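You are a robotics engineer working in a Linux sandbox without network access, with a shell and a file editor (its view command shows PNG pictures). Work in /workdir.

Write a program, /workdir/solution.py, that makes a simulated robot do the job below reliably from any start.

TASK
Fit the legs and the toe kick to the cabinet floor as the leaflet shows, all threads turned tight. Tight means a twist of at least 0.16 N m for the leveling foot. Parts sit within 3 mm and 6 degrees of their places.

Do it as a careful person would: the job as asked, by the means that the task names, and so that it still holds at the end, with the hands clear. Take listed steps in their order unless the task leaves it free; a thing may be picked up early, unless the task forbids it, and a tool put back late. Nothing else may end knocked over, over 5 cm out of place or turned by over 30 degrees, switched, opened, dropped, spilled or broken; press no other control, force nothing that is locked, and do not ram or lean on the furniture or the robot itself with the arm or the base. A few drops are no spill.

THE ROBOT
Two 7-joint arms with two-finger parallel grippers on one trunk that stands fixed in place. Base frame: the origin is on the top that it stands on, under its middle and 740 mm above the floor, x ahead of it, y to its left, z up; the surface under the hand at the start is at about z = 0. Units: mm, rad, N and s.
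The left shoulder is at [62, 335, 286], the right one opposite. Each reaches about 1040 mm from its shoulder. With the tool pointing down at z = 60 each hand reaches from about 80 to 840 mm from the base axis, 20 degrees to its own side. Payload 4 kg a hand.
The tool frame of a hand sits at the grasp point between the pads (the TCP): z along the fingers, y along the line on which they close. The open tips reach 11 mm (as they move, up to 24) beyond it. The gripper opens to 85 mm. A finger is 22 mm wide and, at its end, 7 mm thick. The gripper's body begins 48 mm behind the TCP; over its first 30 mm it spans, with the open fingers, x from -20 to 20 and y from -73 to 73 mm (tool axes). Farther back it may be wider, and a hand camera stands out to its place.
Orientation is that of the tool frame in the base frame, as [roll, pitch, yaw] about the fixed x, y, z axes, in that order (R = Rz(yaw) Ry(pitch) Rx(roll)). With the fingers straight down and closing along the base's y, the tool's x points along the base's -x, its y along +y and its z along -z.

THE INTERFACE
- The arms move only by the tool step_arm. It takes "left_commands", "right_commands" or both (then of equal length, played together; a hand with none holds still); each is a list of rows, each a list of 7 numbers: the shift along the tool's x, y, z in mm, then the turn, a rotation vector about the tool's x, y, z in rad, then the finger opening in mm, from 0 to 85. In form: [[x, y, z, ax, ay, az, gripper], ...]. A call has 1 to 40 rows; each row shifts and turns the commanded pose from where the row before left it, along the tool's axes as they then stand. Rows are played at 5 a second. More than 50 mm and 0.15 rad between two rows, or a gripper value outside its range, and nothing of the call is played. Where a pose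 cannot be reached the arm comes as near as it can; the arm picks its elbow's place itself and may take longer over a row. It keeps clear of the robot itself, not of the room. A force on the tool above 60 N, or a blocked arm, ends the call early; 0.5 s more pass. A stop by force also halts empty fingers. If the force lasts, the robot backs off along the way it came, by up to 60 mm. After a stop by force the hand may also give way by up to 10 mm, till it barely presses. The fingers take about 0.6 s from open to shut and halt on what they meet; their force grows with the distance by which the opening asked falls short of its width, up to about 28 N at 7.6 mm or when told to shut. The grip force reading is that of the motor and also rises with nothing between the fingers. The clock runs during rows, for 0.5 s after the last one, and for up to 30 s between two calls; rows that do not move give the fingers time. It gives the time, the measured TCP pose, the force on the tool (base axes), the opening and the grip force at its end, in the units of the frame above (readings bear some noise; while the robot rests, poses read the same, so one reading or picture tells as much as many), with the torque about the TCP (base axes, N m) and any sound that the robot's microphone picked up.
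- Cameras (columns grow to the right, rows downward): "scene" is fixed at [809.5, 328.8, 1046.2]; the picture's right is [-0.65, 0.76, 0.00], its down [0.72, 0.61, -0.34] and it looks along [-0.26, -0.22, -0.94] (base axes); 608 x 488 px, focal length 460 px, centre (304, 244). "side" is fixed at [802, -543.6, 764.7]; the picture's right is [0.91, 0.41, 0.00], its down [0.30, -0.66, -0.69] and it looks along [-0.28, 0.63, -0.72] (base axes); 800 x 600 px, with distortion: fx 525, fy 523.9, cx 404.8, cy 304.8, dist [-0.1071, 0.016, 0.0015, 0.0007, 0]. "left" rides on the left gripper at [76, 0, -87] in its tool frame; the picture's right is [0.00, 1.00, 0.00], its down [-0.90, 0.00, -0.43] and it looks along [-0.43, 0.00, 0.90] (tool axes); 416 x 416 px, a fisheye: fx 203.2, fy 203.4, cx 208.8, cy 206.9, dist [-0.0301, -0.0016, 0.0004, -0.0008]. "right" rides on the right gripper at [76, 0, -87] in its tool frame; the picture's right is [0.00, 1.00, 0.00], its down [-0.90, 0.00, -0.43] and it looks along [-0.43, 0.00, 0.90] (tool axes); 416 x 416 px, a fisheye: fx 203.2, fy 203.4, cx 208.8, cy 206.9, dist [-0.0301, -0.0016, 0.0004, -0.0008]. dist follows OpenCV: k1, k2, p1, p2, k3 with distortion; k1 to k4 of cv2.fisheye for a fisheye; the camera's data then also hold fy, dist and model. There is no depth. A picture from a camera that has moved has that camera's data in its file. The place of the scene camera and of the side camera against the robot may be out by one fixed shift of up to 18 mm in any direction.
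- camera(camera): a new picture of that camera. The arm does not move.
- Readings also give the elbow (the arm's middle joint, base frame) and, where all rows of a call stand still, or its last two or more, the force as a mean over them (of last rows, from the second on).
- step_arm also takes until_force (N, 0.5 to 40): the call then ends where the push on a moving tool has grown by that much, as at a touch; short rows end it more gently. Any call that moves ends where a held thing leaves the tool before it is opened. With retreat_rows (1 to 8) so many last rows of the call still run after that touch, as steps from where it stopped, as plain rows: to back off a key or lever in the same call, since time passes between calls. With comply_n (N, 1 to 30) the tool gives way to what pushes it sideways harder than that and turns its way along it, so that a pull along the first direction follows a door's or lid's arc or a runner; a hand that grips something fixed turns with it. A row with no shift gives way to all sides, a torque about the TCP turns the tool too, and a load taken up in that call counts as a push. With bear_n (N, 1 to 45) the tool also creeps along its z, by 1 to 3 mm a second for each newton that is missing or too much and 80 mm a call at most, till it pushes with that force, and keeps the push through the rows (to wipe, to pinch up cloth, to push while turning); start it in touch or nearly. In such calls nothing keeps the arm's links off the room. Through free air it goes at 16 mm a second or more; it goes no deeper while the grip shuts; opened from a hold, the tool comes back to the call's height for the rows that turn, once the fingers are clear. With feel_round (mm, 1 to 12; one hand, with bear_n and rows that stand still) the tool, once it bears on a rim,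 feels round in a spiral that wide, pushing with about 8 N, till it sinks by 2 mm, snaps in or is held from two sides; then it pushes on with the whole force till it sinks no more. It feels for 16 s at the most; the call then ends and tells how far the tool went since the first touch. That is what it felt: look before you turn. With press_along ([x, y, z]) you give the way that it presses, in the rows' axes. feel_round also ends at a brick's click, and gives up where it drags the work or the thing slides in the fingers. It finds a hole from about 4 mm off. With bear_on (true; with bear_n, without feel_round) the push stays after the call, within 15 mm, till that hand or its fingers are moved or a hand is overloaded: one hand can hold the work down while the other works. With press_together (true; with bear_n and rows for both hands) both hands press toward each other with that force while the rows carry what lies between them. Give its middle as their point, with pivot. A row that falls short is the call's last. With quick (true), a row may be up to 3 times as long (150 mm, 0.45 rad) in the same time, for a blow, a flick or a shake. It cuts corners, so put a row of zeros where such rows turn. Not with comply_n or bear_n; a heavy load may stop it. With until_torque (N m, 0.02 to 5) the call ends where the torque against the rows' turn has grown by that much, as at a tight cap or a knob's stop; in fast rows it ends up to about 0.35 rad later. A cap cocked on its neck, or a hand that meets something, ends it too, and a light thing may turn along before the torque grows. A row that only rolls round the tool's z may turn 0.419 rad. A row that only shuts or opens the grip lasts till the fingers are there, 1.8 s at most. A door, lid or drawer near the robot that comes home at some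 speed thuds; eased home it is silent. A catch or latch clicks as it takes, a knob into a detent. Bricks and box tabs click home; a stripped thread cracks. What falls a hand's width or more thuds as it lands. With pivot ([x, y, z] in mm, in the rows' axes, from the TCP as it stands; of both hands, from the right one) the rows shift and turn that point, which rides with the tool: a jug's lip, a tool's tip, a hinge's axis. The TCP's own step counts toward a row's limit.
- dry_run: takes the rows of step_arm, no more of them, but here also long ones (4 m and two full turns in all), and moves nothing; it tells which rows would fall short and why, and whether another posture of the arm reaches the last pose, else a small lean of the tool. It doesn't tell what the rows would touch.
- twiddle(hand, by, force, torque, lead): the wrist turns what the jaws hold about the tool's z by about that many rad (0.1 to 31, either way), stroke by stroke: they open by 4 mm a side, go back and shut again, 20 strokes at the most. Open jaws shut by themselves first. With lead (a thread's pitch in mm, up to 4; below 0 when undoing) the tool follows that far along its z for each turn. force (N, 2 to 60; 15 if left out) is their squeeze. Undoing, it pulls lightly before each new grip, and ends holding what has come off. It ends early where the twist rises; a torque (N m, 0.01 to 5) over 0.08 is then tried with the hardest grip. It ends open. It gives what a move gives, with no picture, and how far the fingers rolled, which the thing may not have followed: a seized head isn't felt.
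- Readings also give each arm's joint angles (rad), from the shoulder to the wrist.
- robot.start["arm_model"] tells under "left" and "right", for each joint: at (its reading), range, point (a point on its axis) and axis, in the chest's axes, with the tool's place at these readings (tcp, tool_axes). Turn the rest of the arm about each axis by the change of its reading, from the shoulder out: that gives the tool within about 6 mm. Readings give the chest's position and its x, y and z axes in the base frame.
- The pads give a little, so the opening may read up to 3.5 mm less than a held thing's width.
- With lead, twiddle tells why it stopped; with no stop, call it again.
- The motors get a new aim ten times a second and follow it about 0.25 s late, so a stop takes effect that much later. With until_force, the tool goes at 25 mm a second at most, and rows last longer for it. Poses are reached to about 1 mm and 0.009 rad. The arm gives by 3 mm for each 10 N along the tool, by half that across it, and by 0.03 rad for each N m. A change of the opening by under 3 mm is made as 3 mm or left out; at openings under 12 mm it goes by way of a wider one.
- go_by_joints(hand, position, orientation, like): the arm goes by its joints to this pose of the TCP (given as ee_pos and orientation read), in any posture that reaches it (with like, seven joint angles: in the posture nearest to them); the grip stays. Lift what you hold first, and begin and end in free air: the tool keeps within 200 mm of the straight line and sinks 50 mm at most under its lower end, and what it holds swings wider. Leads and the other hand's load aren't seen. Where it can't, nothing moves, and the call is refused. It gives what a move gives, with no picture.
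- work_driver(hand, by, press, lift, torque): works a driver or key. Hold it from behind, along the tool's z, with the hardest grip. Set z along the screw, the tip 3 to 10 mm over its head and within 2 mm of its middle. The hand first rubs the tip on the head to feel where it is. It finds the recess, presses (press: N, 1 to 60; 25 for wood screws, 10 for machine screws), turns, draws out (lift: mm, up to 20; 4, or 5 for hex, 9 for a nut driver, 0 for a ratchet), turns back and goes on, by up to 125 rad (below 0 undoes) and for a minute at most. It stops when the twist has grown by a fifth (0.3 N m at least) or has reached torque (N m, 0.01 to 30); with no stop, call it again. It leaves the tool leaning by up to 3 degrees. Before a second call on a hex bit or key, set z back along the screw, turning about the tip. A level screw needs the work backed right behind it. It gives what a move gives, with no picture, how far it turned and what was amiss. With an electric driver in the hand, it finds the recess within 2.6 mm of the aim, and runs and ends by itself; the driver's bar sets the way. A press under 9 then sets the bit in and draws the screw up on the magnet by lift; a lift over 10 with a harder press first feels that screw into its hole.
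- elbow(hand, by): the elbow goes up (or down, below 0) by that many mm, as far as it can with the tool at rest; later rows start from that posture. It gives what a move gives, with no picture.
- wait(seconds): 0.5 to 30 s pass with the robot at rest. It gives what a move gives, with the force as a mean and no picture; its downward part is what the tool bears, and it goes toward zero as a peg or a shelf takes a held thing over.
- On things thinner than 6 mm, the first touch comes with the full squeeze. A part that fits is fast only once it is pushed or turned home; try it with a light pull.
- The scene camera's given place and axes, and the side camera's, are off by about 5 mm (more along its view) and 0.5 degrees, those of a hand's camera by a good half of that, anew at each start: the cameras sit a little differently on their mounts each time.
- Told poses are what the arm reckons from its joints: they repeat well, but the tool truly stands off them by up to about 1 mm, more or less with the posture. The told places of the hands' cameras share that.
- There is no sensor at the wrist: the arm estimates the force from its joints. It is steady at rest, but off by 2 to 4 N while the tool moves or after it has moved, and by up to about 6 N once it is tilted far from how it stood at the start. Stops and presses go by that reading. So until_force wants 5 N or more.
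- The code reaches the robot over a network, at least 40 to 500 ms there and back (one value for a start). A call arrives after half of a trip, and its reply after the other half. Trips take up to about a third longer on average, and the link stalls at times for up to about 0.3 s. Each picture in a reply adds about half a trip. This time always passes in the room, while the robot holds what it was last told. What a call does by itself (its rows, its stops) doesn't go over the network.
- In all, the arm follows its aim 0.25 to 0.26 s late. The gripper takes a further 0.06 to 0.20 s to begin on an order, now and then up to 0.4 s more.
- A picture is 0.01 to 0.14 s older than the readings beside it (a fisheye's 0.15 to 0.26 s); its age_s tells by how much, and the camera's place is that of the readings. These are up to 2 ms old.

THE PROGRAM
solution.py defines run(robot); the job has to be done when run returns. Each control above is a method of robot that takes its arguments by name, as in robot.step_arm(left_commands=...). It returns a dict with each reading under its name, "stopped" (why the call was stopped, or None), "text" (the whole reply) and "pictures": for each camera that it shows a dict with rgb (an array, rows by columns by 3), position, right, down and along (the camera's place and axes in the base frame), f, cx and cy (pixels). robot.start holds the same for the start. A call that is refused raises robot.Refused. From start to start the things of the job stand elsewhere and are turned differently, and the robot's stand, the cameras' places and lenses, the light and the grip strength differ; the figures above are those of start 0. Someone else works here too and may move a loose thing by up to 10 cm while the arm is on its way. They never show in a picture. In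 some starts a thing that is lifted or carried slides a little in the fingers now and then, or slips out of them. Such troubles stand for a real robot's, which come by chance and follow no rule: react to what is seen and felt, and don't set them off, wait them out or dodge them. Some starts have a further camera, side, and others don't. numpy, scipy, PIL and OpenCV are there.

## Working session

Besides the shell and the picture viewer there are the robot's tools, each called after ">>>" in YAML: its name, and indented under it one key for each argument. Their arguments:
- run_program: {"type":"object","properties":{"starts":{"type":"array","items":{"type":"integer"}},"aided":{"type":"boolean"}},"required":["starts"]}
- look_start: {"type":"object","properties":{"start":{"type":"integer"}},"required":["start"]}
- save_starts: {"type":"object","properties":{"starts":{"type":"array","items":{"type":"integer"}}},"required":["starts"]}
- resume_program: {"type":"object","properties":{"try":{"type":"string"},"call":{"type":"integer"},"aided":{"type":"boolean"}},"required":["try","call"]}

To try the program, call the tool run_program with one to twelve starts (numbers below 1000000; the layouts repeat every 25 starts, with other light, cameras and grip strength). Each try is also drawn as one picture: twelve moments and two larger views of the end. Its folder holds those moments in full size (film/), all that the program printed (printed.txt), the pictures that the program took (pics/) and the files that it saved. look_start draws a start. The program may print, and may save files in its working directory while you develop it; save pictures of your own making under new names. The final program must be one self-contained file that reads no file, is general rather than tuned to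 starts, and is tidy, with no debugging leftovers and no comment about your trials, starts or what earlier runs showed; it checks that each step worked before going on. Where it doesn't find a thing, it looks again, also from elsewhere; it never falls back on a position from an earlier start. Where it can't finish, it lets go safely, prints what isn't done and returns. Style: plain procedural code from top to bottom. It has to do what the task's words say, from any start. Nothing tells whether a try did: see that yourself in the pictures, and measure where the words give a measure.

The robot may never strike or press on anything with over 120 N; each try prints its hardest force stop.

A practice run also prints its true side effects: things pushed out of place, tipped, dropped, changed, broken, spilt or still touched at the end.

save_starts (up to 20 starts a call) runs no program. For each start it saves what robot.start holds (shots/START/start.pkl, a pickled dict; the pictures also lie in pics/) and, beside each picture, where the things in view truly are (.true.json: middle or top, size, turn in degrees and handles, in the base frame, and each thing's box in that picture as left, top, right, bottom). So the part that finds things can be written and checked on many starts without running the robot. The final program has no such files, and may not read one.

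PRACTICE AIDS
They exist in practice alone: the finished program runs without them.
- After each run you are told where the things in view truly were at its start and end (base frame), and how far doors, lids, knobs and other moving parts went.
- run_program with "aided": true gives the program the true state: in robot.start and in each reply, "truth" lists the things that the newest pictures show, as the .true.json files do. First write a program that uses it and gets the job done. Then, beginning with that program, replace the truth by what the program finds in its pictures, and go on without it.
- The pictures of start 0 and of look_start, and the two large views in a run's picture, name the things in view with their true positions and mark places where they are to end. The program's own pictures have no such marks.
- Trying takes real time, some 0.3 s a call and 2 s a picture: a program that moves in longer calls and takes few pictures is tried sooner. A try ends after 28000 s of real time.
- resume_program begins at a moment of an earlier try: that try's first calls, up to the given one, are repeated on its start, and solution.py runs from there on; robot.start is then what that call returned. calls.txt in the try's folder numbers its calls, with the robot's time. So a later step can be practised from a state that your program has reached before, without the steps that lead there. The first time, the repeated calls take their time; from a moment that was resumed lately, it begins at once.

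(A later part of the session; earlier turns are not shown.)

```bash
cd /workdir; cat src/a_geometry.py src/b_things.py src/c_sight.py
```

```text
"""Fits the legs and the toe kick to a cabinet floor.

Order of the leaflet: four leg tubes into the sockets, two rings over the tubes of the toe kick
side, four leveling feet screwed tight, the toe kick board hooked into the rings.

Every thing is a model made of convex solids. The hand cameras find the models in their pictures;
the same models tell which grips are free. Lengths are in mm, and a pose is a 4 x 4 matrix.
"""
import functools
import itertools

import cv2
import numpy as np
from numpy.linalg import inv as inverse
from scipy import ndimage
from scipy.spatial.transform import Rotation

X, Y, Z = np.eye(3)
HANDS = ("left", "right")


# ---------------------------------------------------------------- poses

def frame(place=(0, 0, 0), turn=(0, 0, 0)):
    """The pose with this place and this rotation vector."""
    pose = np.eye(4)
    pose[:3, :3] = cv2.Rodrigues(np.array(turn, float))[0]
    pose[:3, 3] = place
    return pose


def turned(axis, degrees):
    return frame(turn=np.asarray(axis) * np.radians(degrees))


def apply(pose, points):
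    return np.asarray(points, float) @ pose[:3, :3].T + pose[:3, 3]


def unit(vectors):
    return vectors / (np.linalg.norm(vectors, axis=-1, keepdims=True) + 1e-12)


def apart(first, second):
    """The level distance between two places."""
    return np.linalg.norm(np.subtract(first, second)[..., :2], axis=-1)


def rotation_vector(matrix):
    return Rotation.from_matrix(matrix[:3, :3]).as_rotvec()


def swing(start, end):
    """The rotation vector of the shortest turn from one direction to another."""
    axis = np.cross(start, end)
    if np.linalg.norm(axis) < 1e-9:
        axis = np.cross(start, X if abs(start[0]) < 0.9 else Y) * 1e-9
    return axis / np.linalg.norm(axis) * np.arctan2(np.linalg.norm(axis), start @ end)


def yaw_of(pose):
    return np.degrees(np.arctan2(pose[1, 0] - pose[0, 1], pose[0, 0] + pose[1, 1]))


def tilt_of(pose):
    return np.degrees(np.arccos(np.clip(pose[2, 2], -1, 1)))


# ---------------------------------------------------------------- models

def rectangle(x0, x1, y0, y1):
    return np.array([[x0, y0], [x1, y0], [x1, y1], [x0, y1]], float)


def circle(radius, corners=24):
    angles = np.arange(corners) * 2 * np.pi / corners
    return radius * np.stack([np.cos(angles), np.sin(angles)], 1)


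def edge_samples(starts, ends, first, second, spacing):
    """Rows of: point, direction of its edge, and the two vectors that belong to that edge."""
    rows = []
    for a, b, u, v in zip(starts, ends, first, second):
        count = int(np.linalg.norm(b - a) / spacing + 0.987)
        points = a + (np.arange(count)[:, None] + 0.5) / max(count, 1) * (b - a)
        rows.append(np.hstack([points, np.tile(np.r_[unit(b - a), u, v], (count, 1))]))
    return np.vstack(rows).reshape(-1, 4, 3)


def prism(outline, z0, z1, pose=np.eye(4), spacing=2.5):
    """A convex solid: an anticlockwise outline drawn up from z0 to z1, then put at the pose."""
    count = len(outline)
    low, high = (apply(pose, np.c_[outline, np.full(count, z)]) for z in (z0, z1))
    up = np.tile(pose[:3, 2], (count, 1))
    sides = unit(np.cross(np.roll(low, -1, 0) - low, up))
    normals = np.vstack([sides, up[0], -up[0]])
    edges = edge_samples(np.vstack([low, high, low]),
                         np.vstack([np.roll(low, -1, 0), np.roll(high, -1, 0), high]),
                         np.vstack([sides, sides, sides]),
                         np.vstack([-up, up, np.roll(sides, 1, 0)]), spacing)
    corners = np.vstack([low, high])
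    radius = np.linalg.norm(corners - corners.mean(0), axis=1).max()
    return {"normals": normals, "offsets": (corners @ normals.T).max(0), "edges": edges,
            "hull": np.vstack([corners, edges[::4, 0]]) if radius > 50 else corners,
            "middle": corners.mean(0), "radius": radius}


def opening_rim(outline, z, pose=np.eye(4), spacing=2.0):
    """The rim of a dark opening in a face that looks along the pose's z."""
    points = apply(pose, np.c_[outline, np.full(len(outline), z)])
    ends = np.roll(points, -1, 0)
    up = np.tile(pose[:3, 2], (len(points), 1))
    return edge_samples(points, ends, up, unit(np.cross(ends - points, up)), spacing)


def model(solids, rims=(), contrast="light", dark=True):
    """Solids, rims of openings in them, the map that outlines them, and whether they are dark in it."""
    hull = np.vstack([solid["hull"] for solid in solids])
    ends = np.cumsum([len(solid["hull"]) for solid in solids])
    middle = (hull.min(0) + hull.max(0)) / 2
    return {"solids": list(solids), "edges": np.vstack([solid["edges"] for solid in solids]),
            "rims": np.vstack(list(rims) + [np.zeros((0, 4, 3))]), "contrast": contrast, "dark": dark,
            "hull": hull, "spans": list(zip(np.r_[0, ends[:-1]], ends)), "middle": middle,
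            "radius": np.linalg.norm(hull - middle, axis=1).max()}


def distance_to(shape, pose, points):
    """How far each point lies outside the shape (at least); below zero inside it."""
    local = apply(inverse(pose), points)
    return np.min([(local @ solid["normals"].T - solid["offsets"]).max(-1)
                   for solid in shape["solids"]], axis=0)


def entry_of_rays(shape, pose, origin, ends):
    """The share of the way from origin to each end at which the ray meets the shape, or inf."""
    back = inverse(pose)
    origin = apply(back, origin)
    rays = apply(back, ends) - origin
    squares = (rays * rays).sum(1)
    entry = np.full(len(rays), np.inf)
    for solid in shape["solids"]:
        towards = solid["middle"] - origin
        near = np.nonzero(towards @ towards - np.maximum(rays @ towards, 0) ** 2 / squares
                          < solid["radius"] ** 2)[0]
        if len(near):
            rates = rays[near] @ solid["normals"].T + 1e-12
            shares = (solid["offsets"] - solid["normals"] @ origin) / rates
            first = np.where(rates < 0, shares, 0).max(1).clip(0)
            last = np.where(rates > 0, shares, np.inf).min(1)
            entry[near] = np.minimum(entry[near], np.where(first < last, first, np.inf))
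    return entry


# ---------------------------------------------------------------- the things of the job

SOCKETS = [(72, 105), (72, -105), (-72, 105), (-72, -105)]      # the first two: toe kick side
PANEL_TOP, SOCKET_TOP, TUBE_LENGTH, FOOT_LENGTH, BOARD_HEIGHT = 18, 40, 90, 42, 85
THREAD, TONGUE = 12, 14.5           # how far a foot screws in, and a tongue goes into its slot
SLOT = (29.7, 0, 20)                # the mouth of a ring's slot


def socket_solids(x, y):
    at = frame((x, y, 0))
    solids = [prism(rectangle(-22, 35.6 if x > 0 else 22, -22, 22), PANEL_TOP, SOCKET_TOP, at),
              prism(rectangle(-12, 12, -36, 36), PANEL_TOP, 21, at)]
    if x > 0:
        solids += [prism(rectangle(24, 35.6, side - 2.6, side + 2.6), 30, 46, at)
                   for side in (-19.4, 19.4)]
    return solids


def lobes():
    """Six pointed bars whose ends are the twelve lobes of a foot's head."""
    half = np.array([[21.8, -5.5], [24.3, -1], [24.3, 1], [21.8, 5.5]])
    return [prism(np.vstack([half, -half]), 28.5, 41.3, turned(Z, angle)) for angle in range(0, 180, 30)]


def ring_wall():
    """Twelve pieces that leave the bore open."""
    arc = circle(1)[:3]
    return [prism(np.vstack([20.5 * arc, 16.8 * arc[[2, 0]]]), 0, 20, turned(Z, angle))
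            for angle in range(0, 360, 30)]


def hook_solids(y):
    """Plate, bridge and tongue."""
    return [prism(rectangle(-7.6, -6, y - 13.5, y + 13.5), 42, 66.5, spacing=1.5),
            prism(rectangle(-15.5, -6, y - 9.2, y + 9.2), 43, 51.4, spacing=1.5),
            prism(rectangle(-15.5, -11.9, y - 9.2, y + 9.2), 27.5, 51.4, spacing=1.5)]


SLAB = prism(rectangle(-6, 6, -150, 150), 0, BOARD_HEIGHT, spacing=4)
LUG, SLOT_RIM = prism(rectangle(17.5, 35.4, -15.1, 15.1), 0, 20), opening_rim(rectangle(27, 32.4, -10.7, 10.7), 20)
SHAPES = {
    "tube": model([prism(rectangle(-10.8, 10.8, -10.8, 10.8), 0, 22, spacing=1.2),
                   prism(circle(15.9), 22, TUBE_LENGTH)], [opening_rim(circle(10.3), TUBE_LENGTH)]),
    "ring": model([prism(circle(20.5), 0, 20), LUG], [SLOT_RIM, opening_rim(circle(16.6), 20)], "woody"),
    "held ring": model(ring_wall() + [LUG], [SLOT_RIM], "backdrop"),
    "foot": model([prism(circle(9.4, 16), 0, 29), prism(circle(19.5, 12), 29, FOOT_LENGTH)] + lobes()),
    "slab": model([SLAB]),
    "hooks": model(hook_solids(105) + hook_solids(-105), contrast="bright"),
    "board": model([SLAB] + hook_solids(105) + hook_solids(-105), contrast="blue", dark=False),
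    "sockets": model(sum((socket_solids(x, y) for x, y in SOCKETS), [])),
    "floor": model([prism(rectangle(-130, 130, -150, 150), 0, PANEL_TOP, spacing=8)]
                   + sum((socket_solids(x, y) for x, y in SOCKETS), [])),
    "rack": model([prism(rectangle(-150, 150, -130, 130), 0, 34, spacing=8),
                   prism(rectangle(-124, -96, -66, 46), 34, 52, spacing=200)], dark=False),
    "stand": model([prism(rectangle(-95, 95, -100, 100), 0, 20, spacing=8)], dark=False),
    "leaflet": model([prism(np.array([[-96, 0], [97, 0], [-96, 266]]), -210, 210, turned(X, 90), 12)],
                     dark=False),
    "arm base": model([prism(circle(52, 12), 0, 340, spacing=100)]),
}
FLAT_TOPS = {"floor": PANEL_TOP, "rack": 34, "stand": 20}
TALL_THINGS = ("board", "leaflet", "arm base")
# How a part can rest: its tilt, how deep it stands in a hole, and the odds of that.
RESTS = {"tube": [(0, 0, 1), (0, 16, 1), (90, 0, 1), (180, 0, 0.8)], "ring": [(0, 0, 1), (90, 0, 0.8)],
         "foot": [(0, 0, 1), (0, 28, 1), (61, 0, 1), (90, 0, 1), (180, 0, 0.9)],
         "board": [(0, 0, 1), (90, 0, 0.9), (-80, 0, 0.9)]}
# The places on a part that a look at it is aimed at.
MARKS = {"tube": [(0, 0, 45)], "ring": [(20, 0, 20)], "foot": [(0, 0, 30)],
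         "board": [(-16, 105, 52), (-16, -105, 52)]}
LIKE_TURNS = {"tube": (0, 22, 45, 67), "foot": (0, 10, 20)}
# How a part can sit round or in a fitted tube: its heights and tilts, and the headings that differ.
ON_LEG = {"ring": ([(43, 0), (60, 0), (80, 0), (100, 0), (100, 16), (100, -16)], range(0, 360, 15)),
          "foot": ([(92, 0)], (0, 10, 20))}
DARK_PARTS = {"tube": "tube", "ring": "ring", "foot": "foot", "floor": "sockets", "board": "hooks"}


# ---------------------------------------------------------------- the gripper

def finger_tip(opening):
    """How far the finger tips reach beyond the TCP."""
    return np.sqrt(57.5 ** 2 - (opening / 2 - 5.7) ** 2) - 33.2


@functools.lru_cache(maxsize=None)
def gripper_shape(opening):
    """The gripper with its wrist and camera in the tool frame, at an opening in whole mm."""
    tip, pad = finger_tip(opening), opening / 2
    joint = np.array([pad + 7.5, tip - 44.3])
    closing = np.arcsin(36.8 / 57.5) - np.arcsin((pad - 5.7) / 57.5)
    crank = np.array([30.6, -84]) + 31.8 * np.array([np.cos(closing - 0.13), np.sin(closing - 0.13)])
    pins = np.array([joint, joint + (18.2, -6.8), crank, (30.6, -84), (13, -77.5)])
    links = (pins[:, None] + circle(7, 8)).reshape(-1, 2)
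    finger = np.array([[pad, tip], [pad + 7.5, tip], [pad + 14, tip - 38], [pad, tip - 42]])
    across = np.array([[0, 0, 1, 0], [1, 0, 0, 0], [0, 1, 0, 0], [0, 0, 0, 1]], float)
    solids = []
    for side in (1, -1):
        for outline, half in ((finger, 11), (links, 20)):
            hull = cv2.convexHull((outline * (side, 1)).astype(np.float32))[:, 0].astype(float)
            solids.append(prism(hull, -half, half, across, 6))
    solids.append(prism(circle(1, 12) * (38, 44), -140, -63, spacing=12))
    seen = model(solids)
    solids += [prism(rectangle(40, 100, -24, 24), -122, -72, spacing=8),        # camera and bracket
               prism(rectangle(20, 80, -8, 8), -122, -72, spacing=15),
               prism(rectangle(40, 100, -46, 46), -165, -128, spacing=12),      # housing behind it
               prism(rectangle(-59, -30, -17, 17), -118, -74, spacing=8),       # box opposite to it
               prism(circle(50, 12), -260, -125, spacing=30), prism(circle(72, 12), -350, -260, spacing=30)]
    return {"seen": seen, "whole": model(solids), "points": model(solids)["edges"][:, 0]}


SHAPES["gripper"] = gripper_shape(85)["whole"]


# ---------------------------------------------------------------- pictures

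def project(view, points, camera=None):
    """Where points lie in a hand camera's fisheye picture."""
    camera = view["camera"] if camera is None else camera
    local = (points - camera[:3, 3]) @ camera[:3, :3]
    off_axis = np.hypot(local[..., 0], local[..., 1]) + 1e-9
    angle = np.minimum(np.arctan2(off_axis, local[..., 2]), 1.5)
    k, square = view["dist"], angle * angle
    scale = angle * (1 + square * (k[0] + square * (k[1] + square * (k[2] + square * k[3])))) / off_axis
    return local[..., :2] * scale[..., None] * view["focal"] + view["centre"]


def sample(image, pixels, smooth=cv2.INTER_LINEAR):
    """The image's values at a two-dimensional array of pixels; zero outside it."""
    return cv2.remap(image, pixels.astype(np.float32), None, smooth)


def paint(mask, view, shape, pose, lowest=-np.inf):
    """Fills the shape's silhouette into a mask, without what lies under the lowest height."""
    points = apply(pose, shape["hull"])
    points[:, 2] = np.maximum(points[:, 2], lowest)
    pixels = np.round(project(view, points) * 16).astype(np.int32)
    for first, last in shape["spans"]:
        cv2.fillConvexPoly(mask, cv2.convexHull(pixels[first:last]), 1, cv2.LINE_8, 4)
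    return mask


def widened(mask, pixels):
    return cv2.dilate(mask, cv2.getStructuringElement(cv2.MORPH_ELLIPSE, (2 * pixels + 1,) * 2))


def view_of(picture, hand, tool, opening):
    told = frame(picture["position"])
    axes = np.stack([picture["right"], picture["down"], picture["along"]], 1)
    told[:3, :3] = Rotation.from_matrix(axes).as_matrix()
    return {"hand": hand, "told": told, "camera": told, "tool": tool, "opening": opening,
            "rgb": picture["rgb"], "dist": np.array(picture["dist"], float),
            "focal": np.array([picture["f"], picture.get("fy", picture["f"])], float),
            "centre": np.array([picture["cx"], picture["cy"]], float)}


def unhidden(view, margin):
    """The pixels inside the lens circle that the own gripper leaves free."""
    height, width = view["rgb"].shape[:2]
    gripper = gripper_shape(int(np.clip(round(view["opening"]), 0, 85)))["seen"]
    hidden = widened(paint(np.zeros((height, width), np.uint8), view, gripper, view["tool"]), margin)
    rows, columns = np.ogrid[:height, :width]
    return (hidden == 0) & (np.hypot(columns - width / 2, rows - height / 2) < 0.475 * width)


def wood_colour(views):
    """The colour that this camera gives the table's wood."""
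    spots = np.stack(np.meshgrid(np.arange(200, 680, 10), np.arange(-520, 520, 10), [0]), -1)[:, :, 0]
    colours = []
    for view in views:
        pixels = project(view, spots)
        colours.append(sample(view["rgb"], pixels)[sample(unhidden(view, 12).astype(np.uint8), pixels) > 0])
    colours = np.vstack(colours).astype(float)
    warmth = (colours[:, 0] - colours[:, 2]) / (colours[:, 0] + colours[:, 2] + 20)
    return np.median(colours[warmth > np.median(warmth)], axis=0)


def develop(job, view):
    """Adds the camera's true pose and the maps that the searches use, measured against the wood."""
    view["camera"] = view["told"] @ job["mounts"][view["hand"]]
    red, green, blue = np.moveaxis(cv2.GaussianBlur(view["rgb"].astype(np.float32), (0, 0), 0.7)
                                   / job["wood"][view["hand"]].astype(np.float32), 2, 0)
    grey = (blue + 0.02) / (red + 0.02)
    view["bright"], view["blue"] = (red + green + blue) / 3, blue
    view["woody"] = (1.75 * red - blue) / 0.75
    view["light"] = (view["woody"] + view["bright"]) / 2
    view["backdrop"] = view["woody"] + 1.5 * np.clip(view["bright"] - 1.1, 0, 1)
    view["dark"] = (np.clip(np.maximum(0.66 - view["light"], grey - red - 0.54) / 0.2, 0, 1)
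                    * np.clip(0.4 + np.maximum((grey - 1.03) / 0.3, (0.34 - red) / 0.2), 0.3, 1))
    view["pale"] = np.clip((view["light"] - 0.9) / 0.35, 0, 1)
    view["paper"] = np.clip((grey - 1.2) / 0.15, 0, 1)
    view["white"] = np.clip((blue - 1.5) / 0.4, 0, 1) * view["paper"]
    view["orange"] = 0.35 + 0.65 * np.clip((0.93 - grey) / 0.09, 0, 1) * np.clip(red / 0.2 - 2.7, 0, 1)
    view["free"] = unhidden(view, 3).astype(np.float32)
    return view


# ---------------------------------------------------------------- fitting a model to its edges

def outline(shape, pose, view, others):
    """The points of the shape's visible outline and rims (own frame), the way out of it, and
    which of the points belong to the outline."""
    eye = view["camera"][:3, 3]
    own_eye = apply(inverse(pose), eye)
    edges, rims = shape["edges"], shape["rims"]
    facing = np.einsum("nij,nj->ni", edges[:, 2:], edges[:, 0] - own_eye)
    edges = edges[facing[:, 0] * facing[:, 1] < 0]
    rims = rims[(rims[:, 2] * unit(rims[:, 0] - own_eye)).sum(1) < -0.3]
    both = np.vstack([edges, rims])
    points, is_edge = both[:, 0], np.arange(len(both)) < len(edges)
    out = unit(np.cross(both[:, 1], points - own_eye))
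    out *= np.sign((out * (both[:, 3] + both[:, 2] * is_edge[:, None])).sum(1))[:, None]
    pixel = np.linalg.norm(points - own_eye, axis=1, keepdims=True) / view["focal"][0]
    beside = apply(pose, points + 3 * pixel * out)
    good = np.where(is_edge, np.isinf(entry_of_rays(shape, pose, eye, beside))
                    & np.isinf(entry_of_rays(shape, pose, eye, apply(pose, points + 0.3 * out))),
                    entry_of_rays(shape, pose, eye, apply(pose, points)) > 0.995)
    for other in others:
        entry = entry_of_rays(SHAPES[other["kind"]], other["pose"], eye, beside)
        good &= entry > 0.995
        if other["kind"] in DARK_PARTS:
            good &= ~is_edge | np.isinf(entry_of_rays(SHAPES[DARK_PARTS[other["kind"]]],
                                                      other["pose"], eye, beside))
    return points[good], out[good], is_edge[good]


def find_edges(view, shape, points, out, is_edge, reach):
    """Looks along the way out for the step from dark to light. Gives pixel, normal and weight."""
    pixels = project(view, points)
    normals = unit(project(view, points + 0.5 * out) - pixels)
    steps = np.arange(-reach, reach + 0.01, 0.5)
    track = pixels[:, None] + normals[:, None] * steps[:, None]
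    slope = np.gradient(np.where(is_edge[:, None], sample(view[shape["contrast"]], track, cv2.INTER_CUBIC),
                                 sample(view["bright"], track, cv2.INTER_CUBIC)), 0.5, axis=1)
    if not shape["dark"]:
        slope = 2 * np.abs(slope)
    best = (slope * np.exp(-0.5 * (steps / reach) ** 2))[:, 1:-1].argmax(1) + 1
    before, peak, after = (slope[np.arange(len(best)), best + shift] for shift in (-1, 0, 1))
    offset = steps[best] + np.clip(0.25 * (before - after) / np.minimum(before - 2 * peak + after, -1e-6),
                                   -0.5, 0.5)
    free = sample(view["free"], track).min(1) > 0.99
    weight = (peak >= np.maximum(before, after)) * np.clip((peak - 0.025) / 0.06, 0, 1)
    return (pixels + normals * offset[:, None])[free], normals[free], weight[free], free


def solve(shape, poses_at, views, slack, reaches, others=()):
    """Finds the values for which poses_at(values, view) = (camera, thing) fits the edges.

    slack tells how far from zero each value may well be. Also gives the share of the outline
    that lies on an edge in the end.
    """
    slack = np.array(slack, float)
    values, nudges, matched = np.zeros(len(slack)), np.diag(np.minimum(slack * 0.01, 1e-2)), 0
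    for reach in reaches:
        matrix, pull = np.diag(slack ** -2), -values * slack ** -2
        good = total = 0
        for view in views:
            camera, pose = poses_at(values, view)
            moved = dict(view, camera=camera)
            points, out, is_edge = outline(shape, pose, moved, others)
            if len(points) < 4:
                continue
            found, normals, weight, free = find_edges(moved, shape, apply(pose, points),
                                                      out @ pose[:3, :3].T, is_edge, reach)
            misses = np.array([((found - project(view, apply(pose, points[free]), camera)) * normals).sum(1)
                               for camera, pose in (poses_at(values + nudge, view)
                                                    for nudge in [0, *nudges])])
            rates = (misses[0] - misses[1:]) / nudges.diagonal()[:, None]
            good, total = good + (weight * (np.abs(misses[0]) < 1)).sum(), total + len(weight)
            weight = weight / (1 + (5 * misses[0] / reach) ** 2)
            matrix += (rates * weight) @ rates.T
            pull += (rates * weight) @ misses[0]
        values = values + np.linalg.solve(matrix, pull)
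        matched = good / max(total, 30)
    return values, matched


def fit(kind, pose, views, slack, others=(), about=None, reaches=(5, 4, 3, 2.5, 2.5)):
    """Fits a thing's pose. slack: mm along and degrees round the axes of the frame `about`."""
    if about is None:
        about = frame(apply(pose, SHAPES[kind]["middle"]))
    local = inverse(about) @ pose

    def poses_at(values, view):
        return view["camera"], about @ frame(values[:3], np.radians(values[3:])) @ local

    values, matched = solve(SHAPES[kind], poses_at, views, slack, reaches, others)
    return poses_at(values, views[0])[1], matched


def calibrate(job, hand, floor, views):
    """Finds how the hand's camera sits on its mount, together with the floor's pose."""
    def poses_at(values, view):
        return (view["camera"] @ frame(values[:3], np.radians(values[3:6])),
                floor @ frame((*values[6:8], 0), Z * np.radians(values[8])))

    values, matched = solve(SHAPES["sockets"], poses_at, views, [4, 4, 5, 0.4, 0.4, 0.4, 15, 15, 5],
                            (9, 8, 6, 4, 3, 2.5, 2.5))
    job["mounts"][hand] = job["mounts"][hand] @ frame(values[:3], np.radians(values[3:6]))
    return poses_at(values, views[0])[1], matched
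```

```bash
cd /workdir; cat src/d_search.py src/e_motion.py
```

```text
# ---------------------------------------------------------------- searching the table

CELL = 5
TABLE = np.stack(np.meshgrid(np.arange(40, 801, CELL), np.arange(-680, 681, CELL), indexing="ij"), -1)


def border(half_x, half_y, out):
    return opening_rim(rectangle(-half_x - out, half_x + out, -half_y - out, half_y + out), 0)[:, 0, :2]


def leaflet_sides(height, half):
    return [(97 - height * 193 / 266, side * half) for side in (1, -1)]


# What a big thing looks like from above: map, height, points, weight.
TEMPLATES = {
    "floor": [("white", 18, border(130, 150, -8), 0.6), ("white", 18, border(130, 150, 8), -0.6),
              ("dark", 34, SOCKETS, 0.3), ("dark", 34, [(102, 105), (102, -105)], 0.15),
              ("dark", 34, [(-102, 105), (-102, -105)], -0.15)],
    "rack": [("pale", 34, border(150, 130, -8), 1), ("pale", 34, border(150, 130, 8), -1),
             ("dark", 34, [(15, 0), (100, 0), (15, -85), (100, -85)], 0.4)],
    "stand": [("pale", 18, border(95, 100, -8), 1), ("pale", 18, border(95, 100, 8), -1),
              ("dark", 18, [(45, 45), (45, -45), (-45, 45), (-45, -45)], 0.4)],
    "leaflet": [("paper", 5, [(x, y) for y in range(-200, 201, 10)], weight)
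                for x, weight in ((90, 0.4), (107, -0.4))]
    + [("paper", height, leaflet_sides(height, half), weight)
       for height in (18, 34, 60, 90, 130) for half, weight in ((205, 0.12), (218, -0.12))],
}


def layer(views, key, height, cells=TABLE):
    """A map of the level at that height: the mean of what the views show there."""
    points = np.dstack([cells, np.full(cells.shape[:2], height)]).astype(np.float32)
    total = weights = 0
    for view in views:
        pixels = project(view, points)
        offset = view["camera"][:3, 3] - points
        weight = sample(view["free"], pixels) * offset[..., 2] ** 2 / (offset * offset).sum(-1)
        total, weights = total + weight * sample(view[key], pixels), weights + weight
    return (total / np.maximum(weights, 1.2)).astype(np.float32)


def find_big(kind, views, things=()):
    """The pose on the table at which a big thing's template fits best, and how well."""
    parts = TEMPLATES[kind] + [("taken", 0, 0.85 * SHAPES[kind]["edges"][::5, 0, :2], -3)]
    layers = {name: layer(views, *name) for name in {part[:2] for part in TEMPLATES[kind]}}
    layers["taken", 0] = np.any([np.zeros(TABLE.shape[:2])] + [
        distance_to(SHAPES[thing["kind"]], thing["pose"], np.dstack([TABLE, np.full(TABLE.shape[:2], 5)])) < 0
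        for thing in things], axis=0).astype(np.float32)
    best, pose, half = -np.inf, None, 50
    for heading in range(0, 360, 3):
        turn, score = turned(Z, heading), 0
        for key, height, points, weight in parts:
            cells = np.round(np.array(points) @ turn[:2, :2].T / CELL).astype(int) + half
            kernel = np.zeros((2 * half + 1,) * 2, np.float32)
            np.add.at(kernel, tuple(cells.T), weight / len(cells))
            score = score + cv2.filter2D(layers[key, height], -1, kernel, borderType=cv2.BORDER_CONSTANT)
        if score.max() > best:
            best = score.max()
            pose = frame((*TABLE.reshape(-1, 2)[score.argmax()], 0)) @ turn
    pose, _ = fit("sockets" if kind == "floor" else kind, pose, views, [5, 5, 0.01, 0.01, 0.01, 2], things)
    return pose, best


def top_below(things, place):
    """The height of the table, or of the flat thing, under a place."""
    return max([0] + [FLAT_TOPS[thing["kind"]] for thing in things if thing["kind"] in FLAT_TOPS
                      and distance_to(SHAPES[thing["kind"]], thing["pose"], [[*place[:2], 10]])[0] < -6])


def patches_at(views, things, place, half, key="dark"):
    """Small pictures round a place: +1 where the colour is seen, -1 where it is not, and 0 where
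    the place is hidden or a known thing accounts for the colour."""
    size, patches = 80, []
    for view in views:
        towards = place - view["camera"][:3, 3]
        distance = np.linalg.norm(towards)
        camera = frame(view["camera"][:3, 3], swing(Z, towards / distance))
        focal = distance * size / (2 * half)
        spread = (np.dstack(np.meshgrid(np.arange(size), np.arange(size))) - size / 2 + 1e-3) / focal
        angle = np.linalg.norm(spread, axis=2, keepdims=True)
        points = apply(camera, distance * np.dstack([spread / angle * np.sin(angle), np.cos(angle)]))
        pixels = project(view, points)
        known = sample(view["free"], pixels)
        if known[30:50, 30:50].mean() < 0.3 or towards[2] > -0.45 * distance:
            continue
        for thing in things:
            if thing["kind"] in TALL_THINGS:
                known *= entry_of_rays(SHAPES[thing["kind"]], thing["pose"], camera[:3, 3],
                                       points.reshape(-1, 3)).reshape(size, size) > 1
        patch = {"camera": camera, "focal": np.array([focal, focal]), "centre": size / 2,
                 "dist": np.zeros(4), "distance": distance}
        colour = sample(view[key], pixels)
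        if key == "dark":
            explained = np.zeros((size, size), np.uint8)
            for thing in things:
                if thing["kind"] in DARK_PARTS:
                    paint(explained, patch, SHAPES[DARK_PARTS[thing["kind"]]], thing["pose"])
            known *= 1 - widened(explained, 1)
        patches.append(dict(patch, votes=(2 * colour - 1) * known, known=known))
    return sorted(patches, key=lambda patch: patch["distance"])[:8]


def votes_for(kind, pose, patches, lowest=0):
    """The votes under the thing's silhouettes, and the most that there could have been."""
    votes = known = 0
    for patch in patches:
        inside = paint(np.zeros(patch["votes"].shape, np.uint8), patch, SHAPES[kind], pose, lowest) > 0
        votes, known = votes + patch["votes"][inside].sum(), known + patch["known"][inside].sum()
    return votes, known


def climb(kind, pose, patches, lowest, steps, freedoms=(0, 1, 5)):
    """Shifts and turns the thing, by ever smaller steps, for as long as it gains votes."""
    best, nudges = votes_for(kind, pose, patches, lowest)[0], np.eye(6)[list(freedoms)]
    for step in steps:
        for _ in range(5):
            before = best
            for nudge in np.vstack([nudges, -nudges]) * step:
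                middle = apply(pose, SHAPES[kind]["middle"])
                tried = (frame(middle + nudge[:3], nudge[3:] / SHAPES[kind]["radius"])
                         @ frame(-middle) @ pose)
                votes = votes_for(kind, tried, patches, lowest)[0]
                if votes > best and apply(tried, SHAPES[kind]["hull"])[:, 2].min() > -3:
                    best, pose = votes, tried
            if best == before:
                break
    return best, pose


def resting(kind, place, top, heading, tilt, roll=0):
    """The pose of a part that rests on a level, with its middle over the place."""
    shape = SHAPES[kind]
    pose = (turned(Z, heading) @ turned(Y if kind == "board" else X, tilt) @ turned(Z, roll)
            @ frame(-shape["middle"]))
    return frame((*place[:2], top - apply(pose, shape["hull"])[:, 2].min())) @ pose


def turned_like(pose, other):
    """The pose, turned about its own axis as the other one is."""
    return pose @ turned(Z, yaw_of(inverse(pose) @ other))


def refine(kind, pose, views, things, slack=(3, 3, 3, 6, 6, 12), about=None, reaches=(5, 4, 3, 2.5, 2.5)):
    """Fits a part to its edges, trying the turns about its axis that look alike from afar."""
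    if kind == "board":
        return fit(kind, pose, views, np.minimum(slack, (9, 9, 9, 0.2, 0.2, 1.5)), things, about, reaches)
    pose, _ = fit(kind, pose, views, slack, things, about, reaches[:2])
    tries = [(*fit(kind, pose @ turned(Z, angle), views, slack, things, about, reaches[2:]), angle)
             for angle in LIKE_TURNS.get(kind, [0])]
    pose, matched, _ = max(tries, key=lambda tried: tried[1] + 0.02 * (tried[2] == 0))
    for stand in things:        # its square holes hide a tenon, but they also tell how it is turned
        if ((kind, stand["kind"]) == ("tube", "stand") and tilt_of(pose) < 10
                and distance_to(SHAPES["stand"], stand["pose"], apply(pose, [(0, 0, 6)]))[0] < -4):
            pose = turned_like(pose, stand["pose"])
    return pose, matched


def alike(kind, first, second, limit=5):
    """Whether two poses put a part in the same place, whatever a round one's turn about its axis."""
    marks = [(0, 0, 0), (0, 0, 30)] + [(30, 0, 0)] * (kind in ("ring", "board"))
    return np.linalg.norm(apply(first, marks) - apply(second, marks), axis=1).max() < limit


def identify_on_leg(kind, tube, views, things):
    """The ring round a fitted tube, or the foot in it, if close views show one."""
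    tries = [fit(kind, frame((*tube["pose"][:2, 3], height)) @ turned(Z, heading) @ turned(Y, tilt), views,
                 (1.5, 1.5, 6, 5, 5, 8), things, reaches=(8, 5, 3, 2.5))
             for (height, tilt), heading in itertools.product(*ON_LEG[kind])]
    pose, matched = max(tries, key=lambda tried: tried[1])
    return {"kind": kind, "pose": pose} if matched > 0.45 else None


def identify(place, kinds, views, things):
    """The part that best explains the dark patch, or the board's orange one, at a place, or None."""
    patches = patches_at(views, things, place, *((230, "orange") if "board" in kinds else (75, "dark")))
    if len(patches) < 2:
        return None
    top, found = top_below(things, place), []
    for kind in kinds:
        for tilt, sunk, odds in RESTS[kind]:
            headings = range(0, 360, 10) if kind in ("ring", "board") or tilt % 180 else [0]
            poses = [resting(kind, place, top - sunk, heading, tilt) for heading in headings if top >= sunk]
            for first in range(0, len(poses), 6):
                pose = max(poses[first:first + 6], key=lambda pose: votes_for(kind, pose, patches[:5], top)[0])
                found.append((*climb(kind, pose, patches, top, (8, 4, 2)), kind, odds))
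    found.sort(key=lambda item: -item[0] * item[3])
    found = [item for rank, item in enumerate(found)
             if not any(item[2] == other[2] and alike(item[2], item[1], other[1]) for other in found[:rank])]
    found = found[:6] + [(*climb(kind, pose, patches, top, (6, 3, 1.5), range(6)), kind, 0.75)
                         for _, pose, kind, _ in found[:2]]
    best, near = None, sorted(views, key=lambda view: np.linalg.norm(view["camera"][:3, 3] - place))[:8]
    for votes, pose, kind, odds in found:
        if votes < max(0.7 * found[0][0], 150):
            continue
        pose, matched = refine(kind, pose, near, things)
        votes, known = votes_for(kind, pose, patches, top)
        merit = votes * (0.3 + matched) * odds
        if best is None or merit > best["merit"]:
            best = {"kind": kind, "pose": pose, "merit": merit, "matched": matched,
                    "purity": votes / max(known, 1)}
    return best


def lumps(views, things, cells, key="dark", radius=35):
    """The middles of lumps of a colour that no known thing accounts for, strongest first."""
    heights = np.arange(10, 115 if key == "orange" else 90, 12)
    volume = np.dstack([layer(views, key, height, cells) for height in heights])
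    points = np.concatenate(np.broadcast_arrays(cells[:, :, None], heights[:, None] * [1, 1]), -1)[..., :3]
    for thing in things:
        near = np.linalg.norm(points - thing["pose"][:3, 3], axis=-1) < 2 * SHAPES[thing["kind"]]["radius"]
        near &= volume > 0.1
        volume[near] *= distance_to(SHAPES[thing["kind"]], thing["pose"], points[near]) > (
            8 if thing["kind"] not in ("rack", "stand") else 0)
    volume = np.clip(volume - 0.35, 0, 1)
    smooth = ndimage.gaussian_filter(volume.sum(2), 2)
    spots = []
    for cell in np.argwhere((smooth == ndimage.maximum_filter(smooth, radius // 5)) & (smooth > 0.3)):
        place = points[cell[0], cell[1], 0]
        for _ in range(3):
            weights = volume * (apart(points, place) < radius)
            place = np.tensordot(weights, points, 3) / weights.sum()
        spots.append((smooth[tuple(cell)], place))
    return [place for _, place in sorted(spots, key=lambda spot: -spot[0])]


# ---------------------------------------------------------------- the arms

UPPER_ARM, FOREARM, WRIST_BEHIND = 420.9, 314.3, 309.5
SIDE = {"left": 1, "right": -1}


def pointing_down(place, heading=0.0, lean=0.0):
    """A tool pose with the camera towards the heading; a lean raises the camera's side."""
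    return frame(place) @ turned(Z, heading) @ turned(X, 180) @ turned(Y, lean)


def tool_pose(job, hand):
    pose = frame(job["last"][hand + "_ee_pos"])
    pose[:3, :3] = Rotation.from_euler("xyz", job["last"][hand + "_orientation"]).as_matrix()
    return pose


def joints_of(job, hand):
    return np.array(job["last"][hand + "_joint angles"], float)


def arm_of(start, hand):
    told = start["arm_model"][hand]
    chest = frame(start["chest position"])
    chest[:3, :3] = np.array(start["chest axes"]).T
    tool = frame(told["tcp"])
    tool[:3, :3] = Rotation.from_matrix(np.array(told["tool_axes"]).T).as_matrix()
    points = apply(chest, told["point"])
    return {"at": np.array(told["at"]), "range": np.array(told["range"]), "tool": chest @ tool,
            "points": points, "axes": unit(np.array(told["axis"]) @ chest[:3, :3].T),
            "shoulder": np.r_[points[0, :2], points[1, 2]]}


def forward(arm, joints):
    """The tool's pose at these joint angles."""
    pose = np.eye(4)
    for point, axis, angle in zip(arm["points"], arm["axes"], joints - arm["at"]):
        pose = pose @ frame(point, axis * angle) @ frame(-point)
    return pose @ arm["tool"]


def posture(arm, poses):
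    """The joint angles for tool poses, with the elbow straight above the line to the wrist."""
    def dot(a, b):
        return (a * b).sum(-1)

    along, across = poses[..., :3, 2], -poses[..., :3, 1]
    wrist = poses[..., :3, 3] - WRIST_BEHIND * along - arm["shoulder"]
    span, out = np.linalg.norm(wrist, axis=-1), unit(wrist * (1, 1, 0))
    rise = np.arcsin(wrist[..., 2] / span) + np.arccos(
        np.clip((UPPER_ARM ** 2 + span ** 2 - FOREARM ** 2) / (2 * UPPER_ARM * span), -1, 1))
    upper = np.cos(rise)[..., None] * out + np.sin(rise)[..., None] * Z
    fore, elbow_axis = unit(wrist - UPPER_ARM * upper), np.cross(Z, out)
    hinge = unit(np.cross(fore, along))
    side = np.sign(arm["shoulder"][1])
    return np.stack([-side * np.arctan2(out[..., 1], out[..., 0]), np.pi / 2 - rise, 0 * rise,
                     np.arccos(dot(upper, fore).clip(-1, 1)),
                     side * np.arctan2(dot(hinge, np.cross(fore, elbow_axis)), dot(hinge, elbow_axis)),
                     np.arccos(dot(fore, along).clip(-1, 1)),
                     side * np.arctan2(dot(across, np.cross(along, hinge)), dot(across, hinge))], axis=-1)


def strain(arm, poses):
    """How hard each pose is for the arm: 0 with ease, infinite near a stop or a singular posture."""
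    angles = posture(arm, poses)
    angles[..., [0, 4, 6]] = np.abs(angles[..., [0, 4, 6]])
    shares = np.array([(angles[..., joint] - easy) / (limit - easy) for joint, easy, limit in (
        (0, 0.8, 1.3), (1, 0.3, 0.1), (3, 0.9, 0.45), (3, 2.1, 2.42), (4, 0.7, 1.5),
        (5, 0.7, 0.35), (5, 1.7, 1.92), (6, 1.2, 2.7))]).clip(0)
    return np.where(shares.max(0) < 1, (shares ** 2).sum(0), np.inf)


def line(start, end, step):
    """Evenly spaced poses from start to end."""
    shift, turn = end[:3, 3] - start[:3, 3], rotation_vector(end @ inverse(start))
    count = int(max(np.linalg.norm(shift) / step, np.linalg.norm(turn) / 0.12)) + 1
    return [frame(start[:3, 3] + shift * share, turn * share) @ frame(-start[:3, 3]) @ start
            for share in np.arange(1, count + 1) / count]


def order(job, control, **arguments):
    """Gives the robot an order. Returns why it was refused or stopped early, or None."""
    try:
        job["last"] = getattr(job["robot"], control)(**arguments)
    except job["robot"].Refused as refusal:
        return f"refused: {refusal}"
    return job["last"]["stopped"]


def play(job, hand, poses, opening=None, **options):
    """Moves the tool through the poses. Returns why it stopped early, or None."""
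    if opening is not None:
        job["opening"][hand] = float(opening)
    before, rows, stop = tool_pose(job, hand), [], None
    for pose in poses:
        step = inverse(before) @ pose
        rows.append([*step[:3, 3].tolist(), *rotation_vector(step).tolist(), job["opening"][hand]])
        before = pose
    for first in range(0, len(rows), 40):
        stop = stop or order(job, "step_arm", **{hand + "_commands": rows[first:first + 40]}, **options)
    return stop


def move(job, hand, goal, opening=None, step=30, **options):
    """A straight move."""
    return play(job, hand, line(tool_pose(job, hand), goal, step) + ([] if options else [goal]),
                opening, **options)


def swing_to(job, hand, goal):
    """A move by the joints, through free air. Returns why it failed, or None."""
    return order(job, "go_by_joints", hand=hand, position=goal[:3, 3].tolist(),
                 orientation=Rotation.from_matrix(goal[:3, :3]).as_euler("xyz").tolist(),
                 like=posture(job["arms"][hand], goal).tolist())
```

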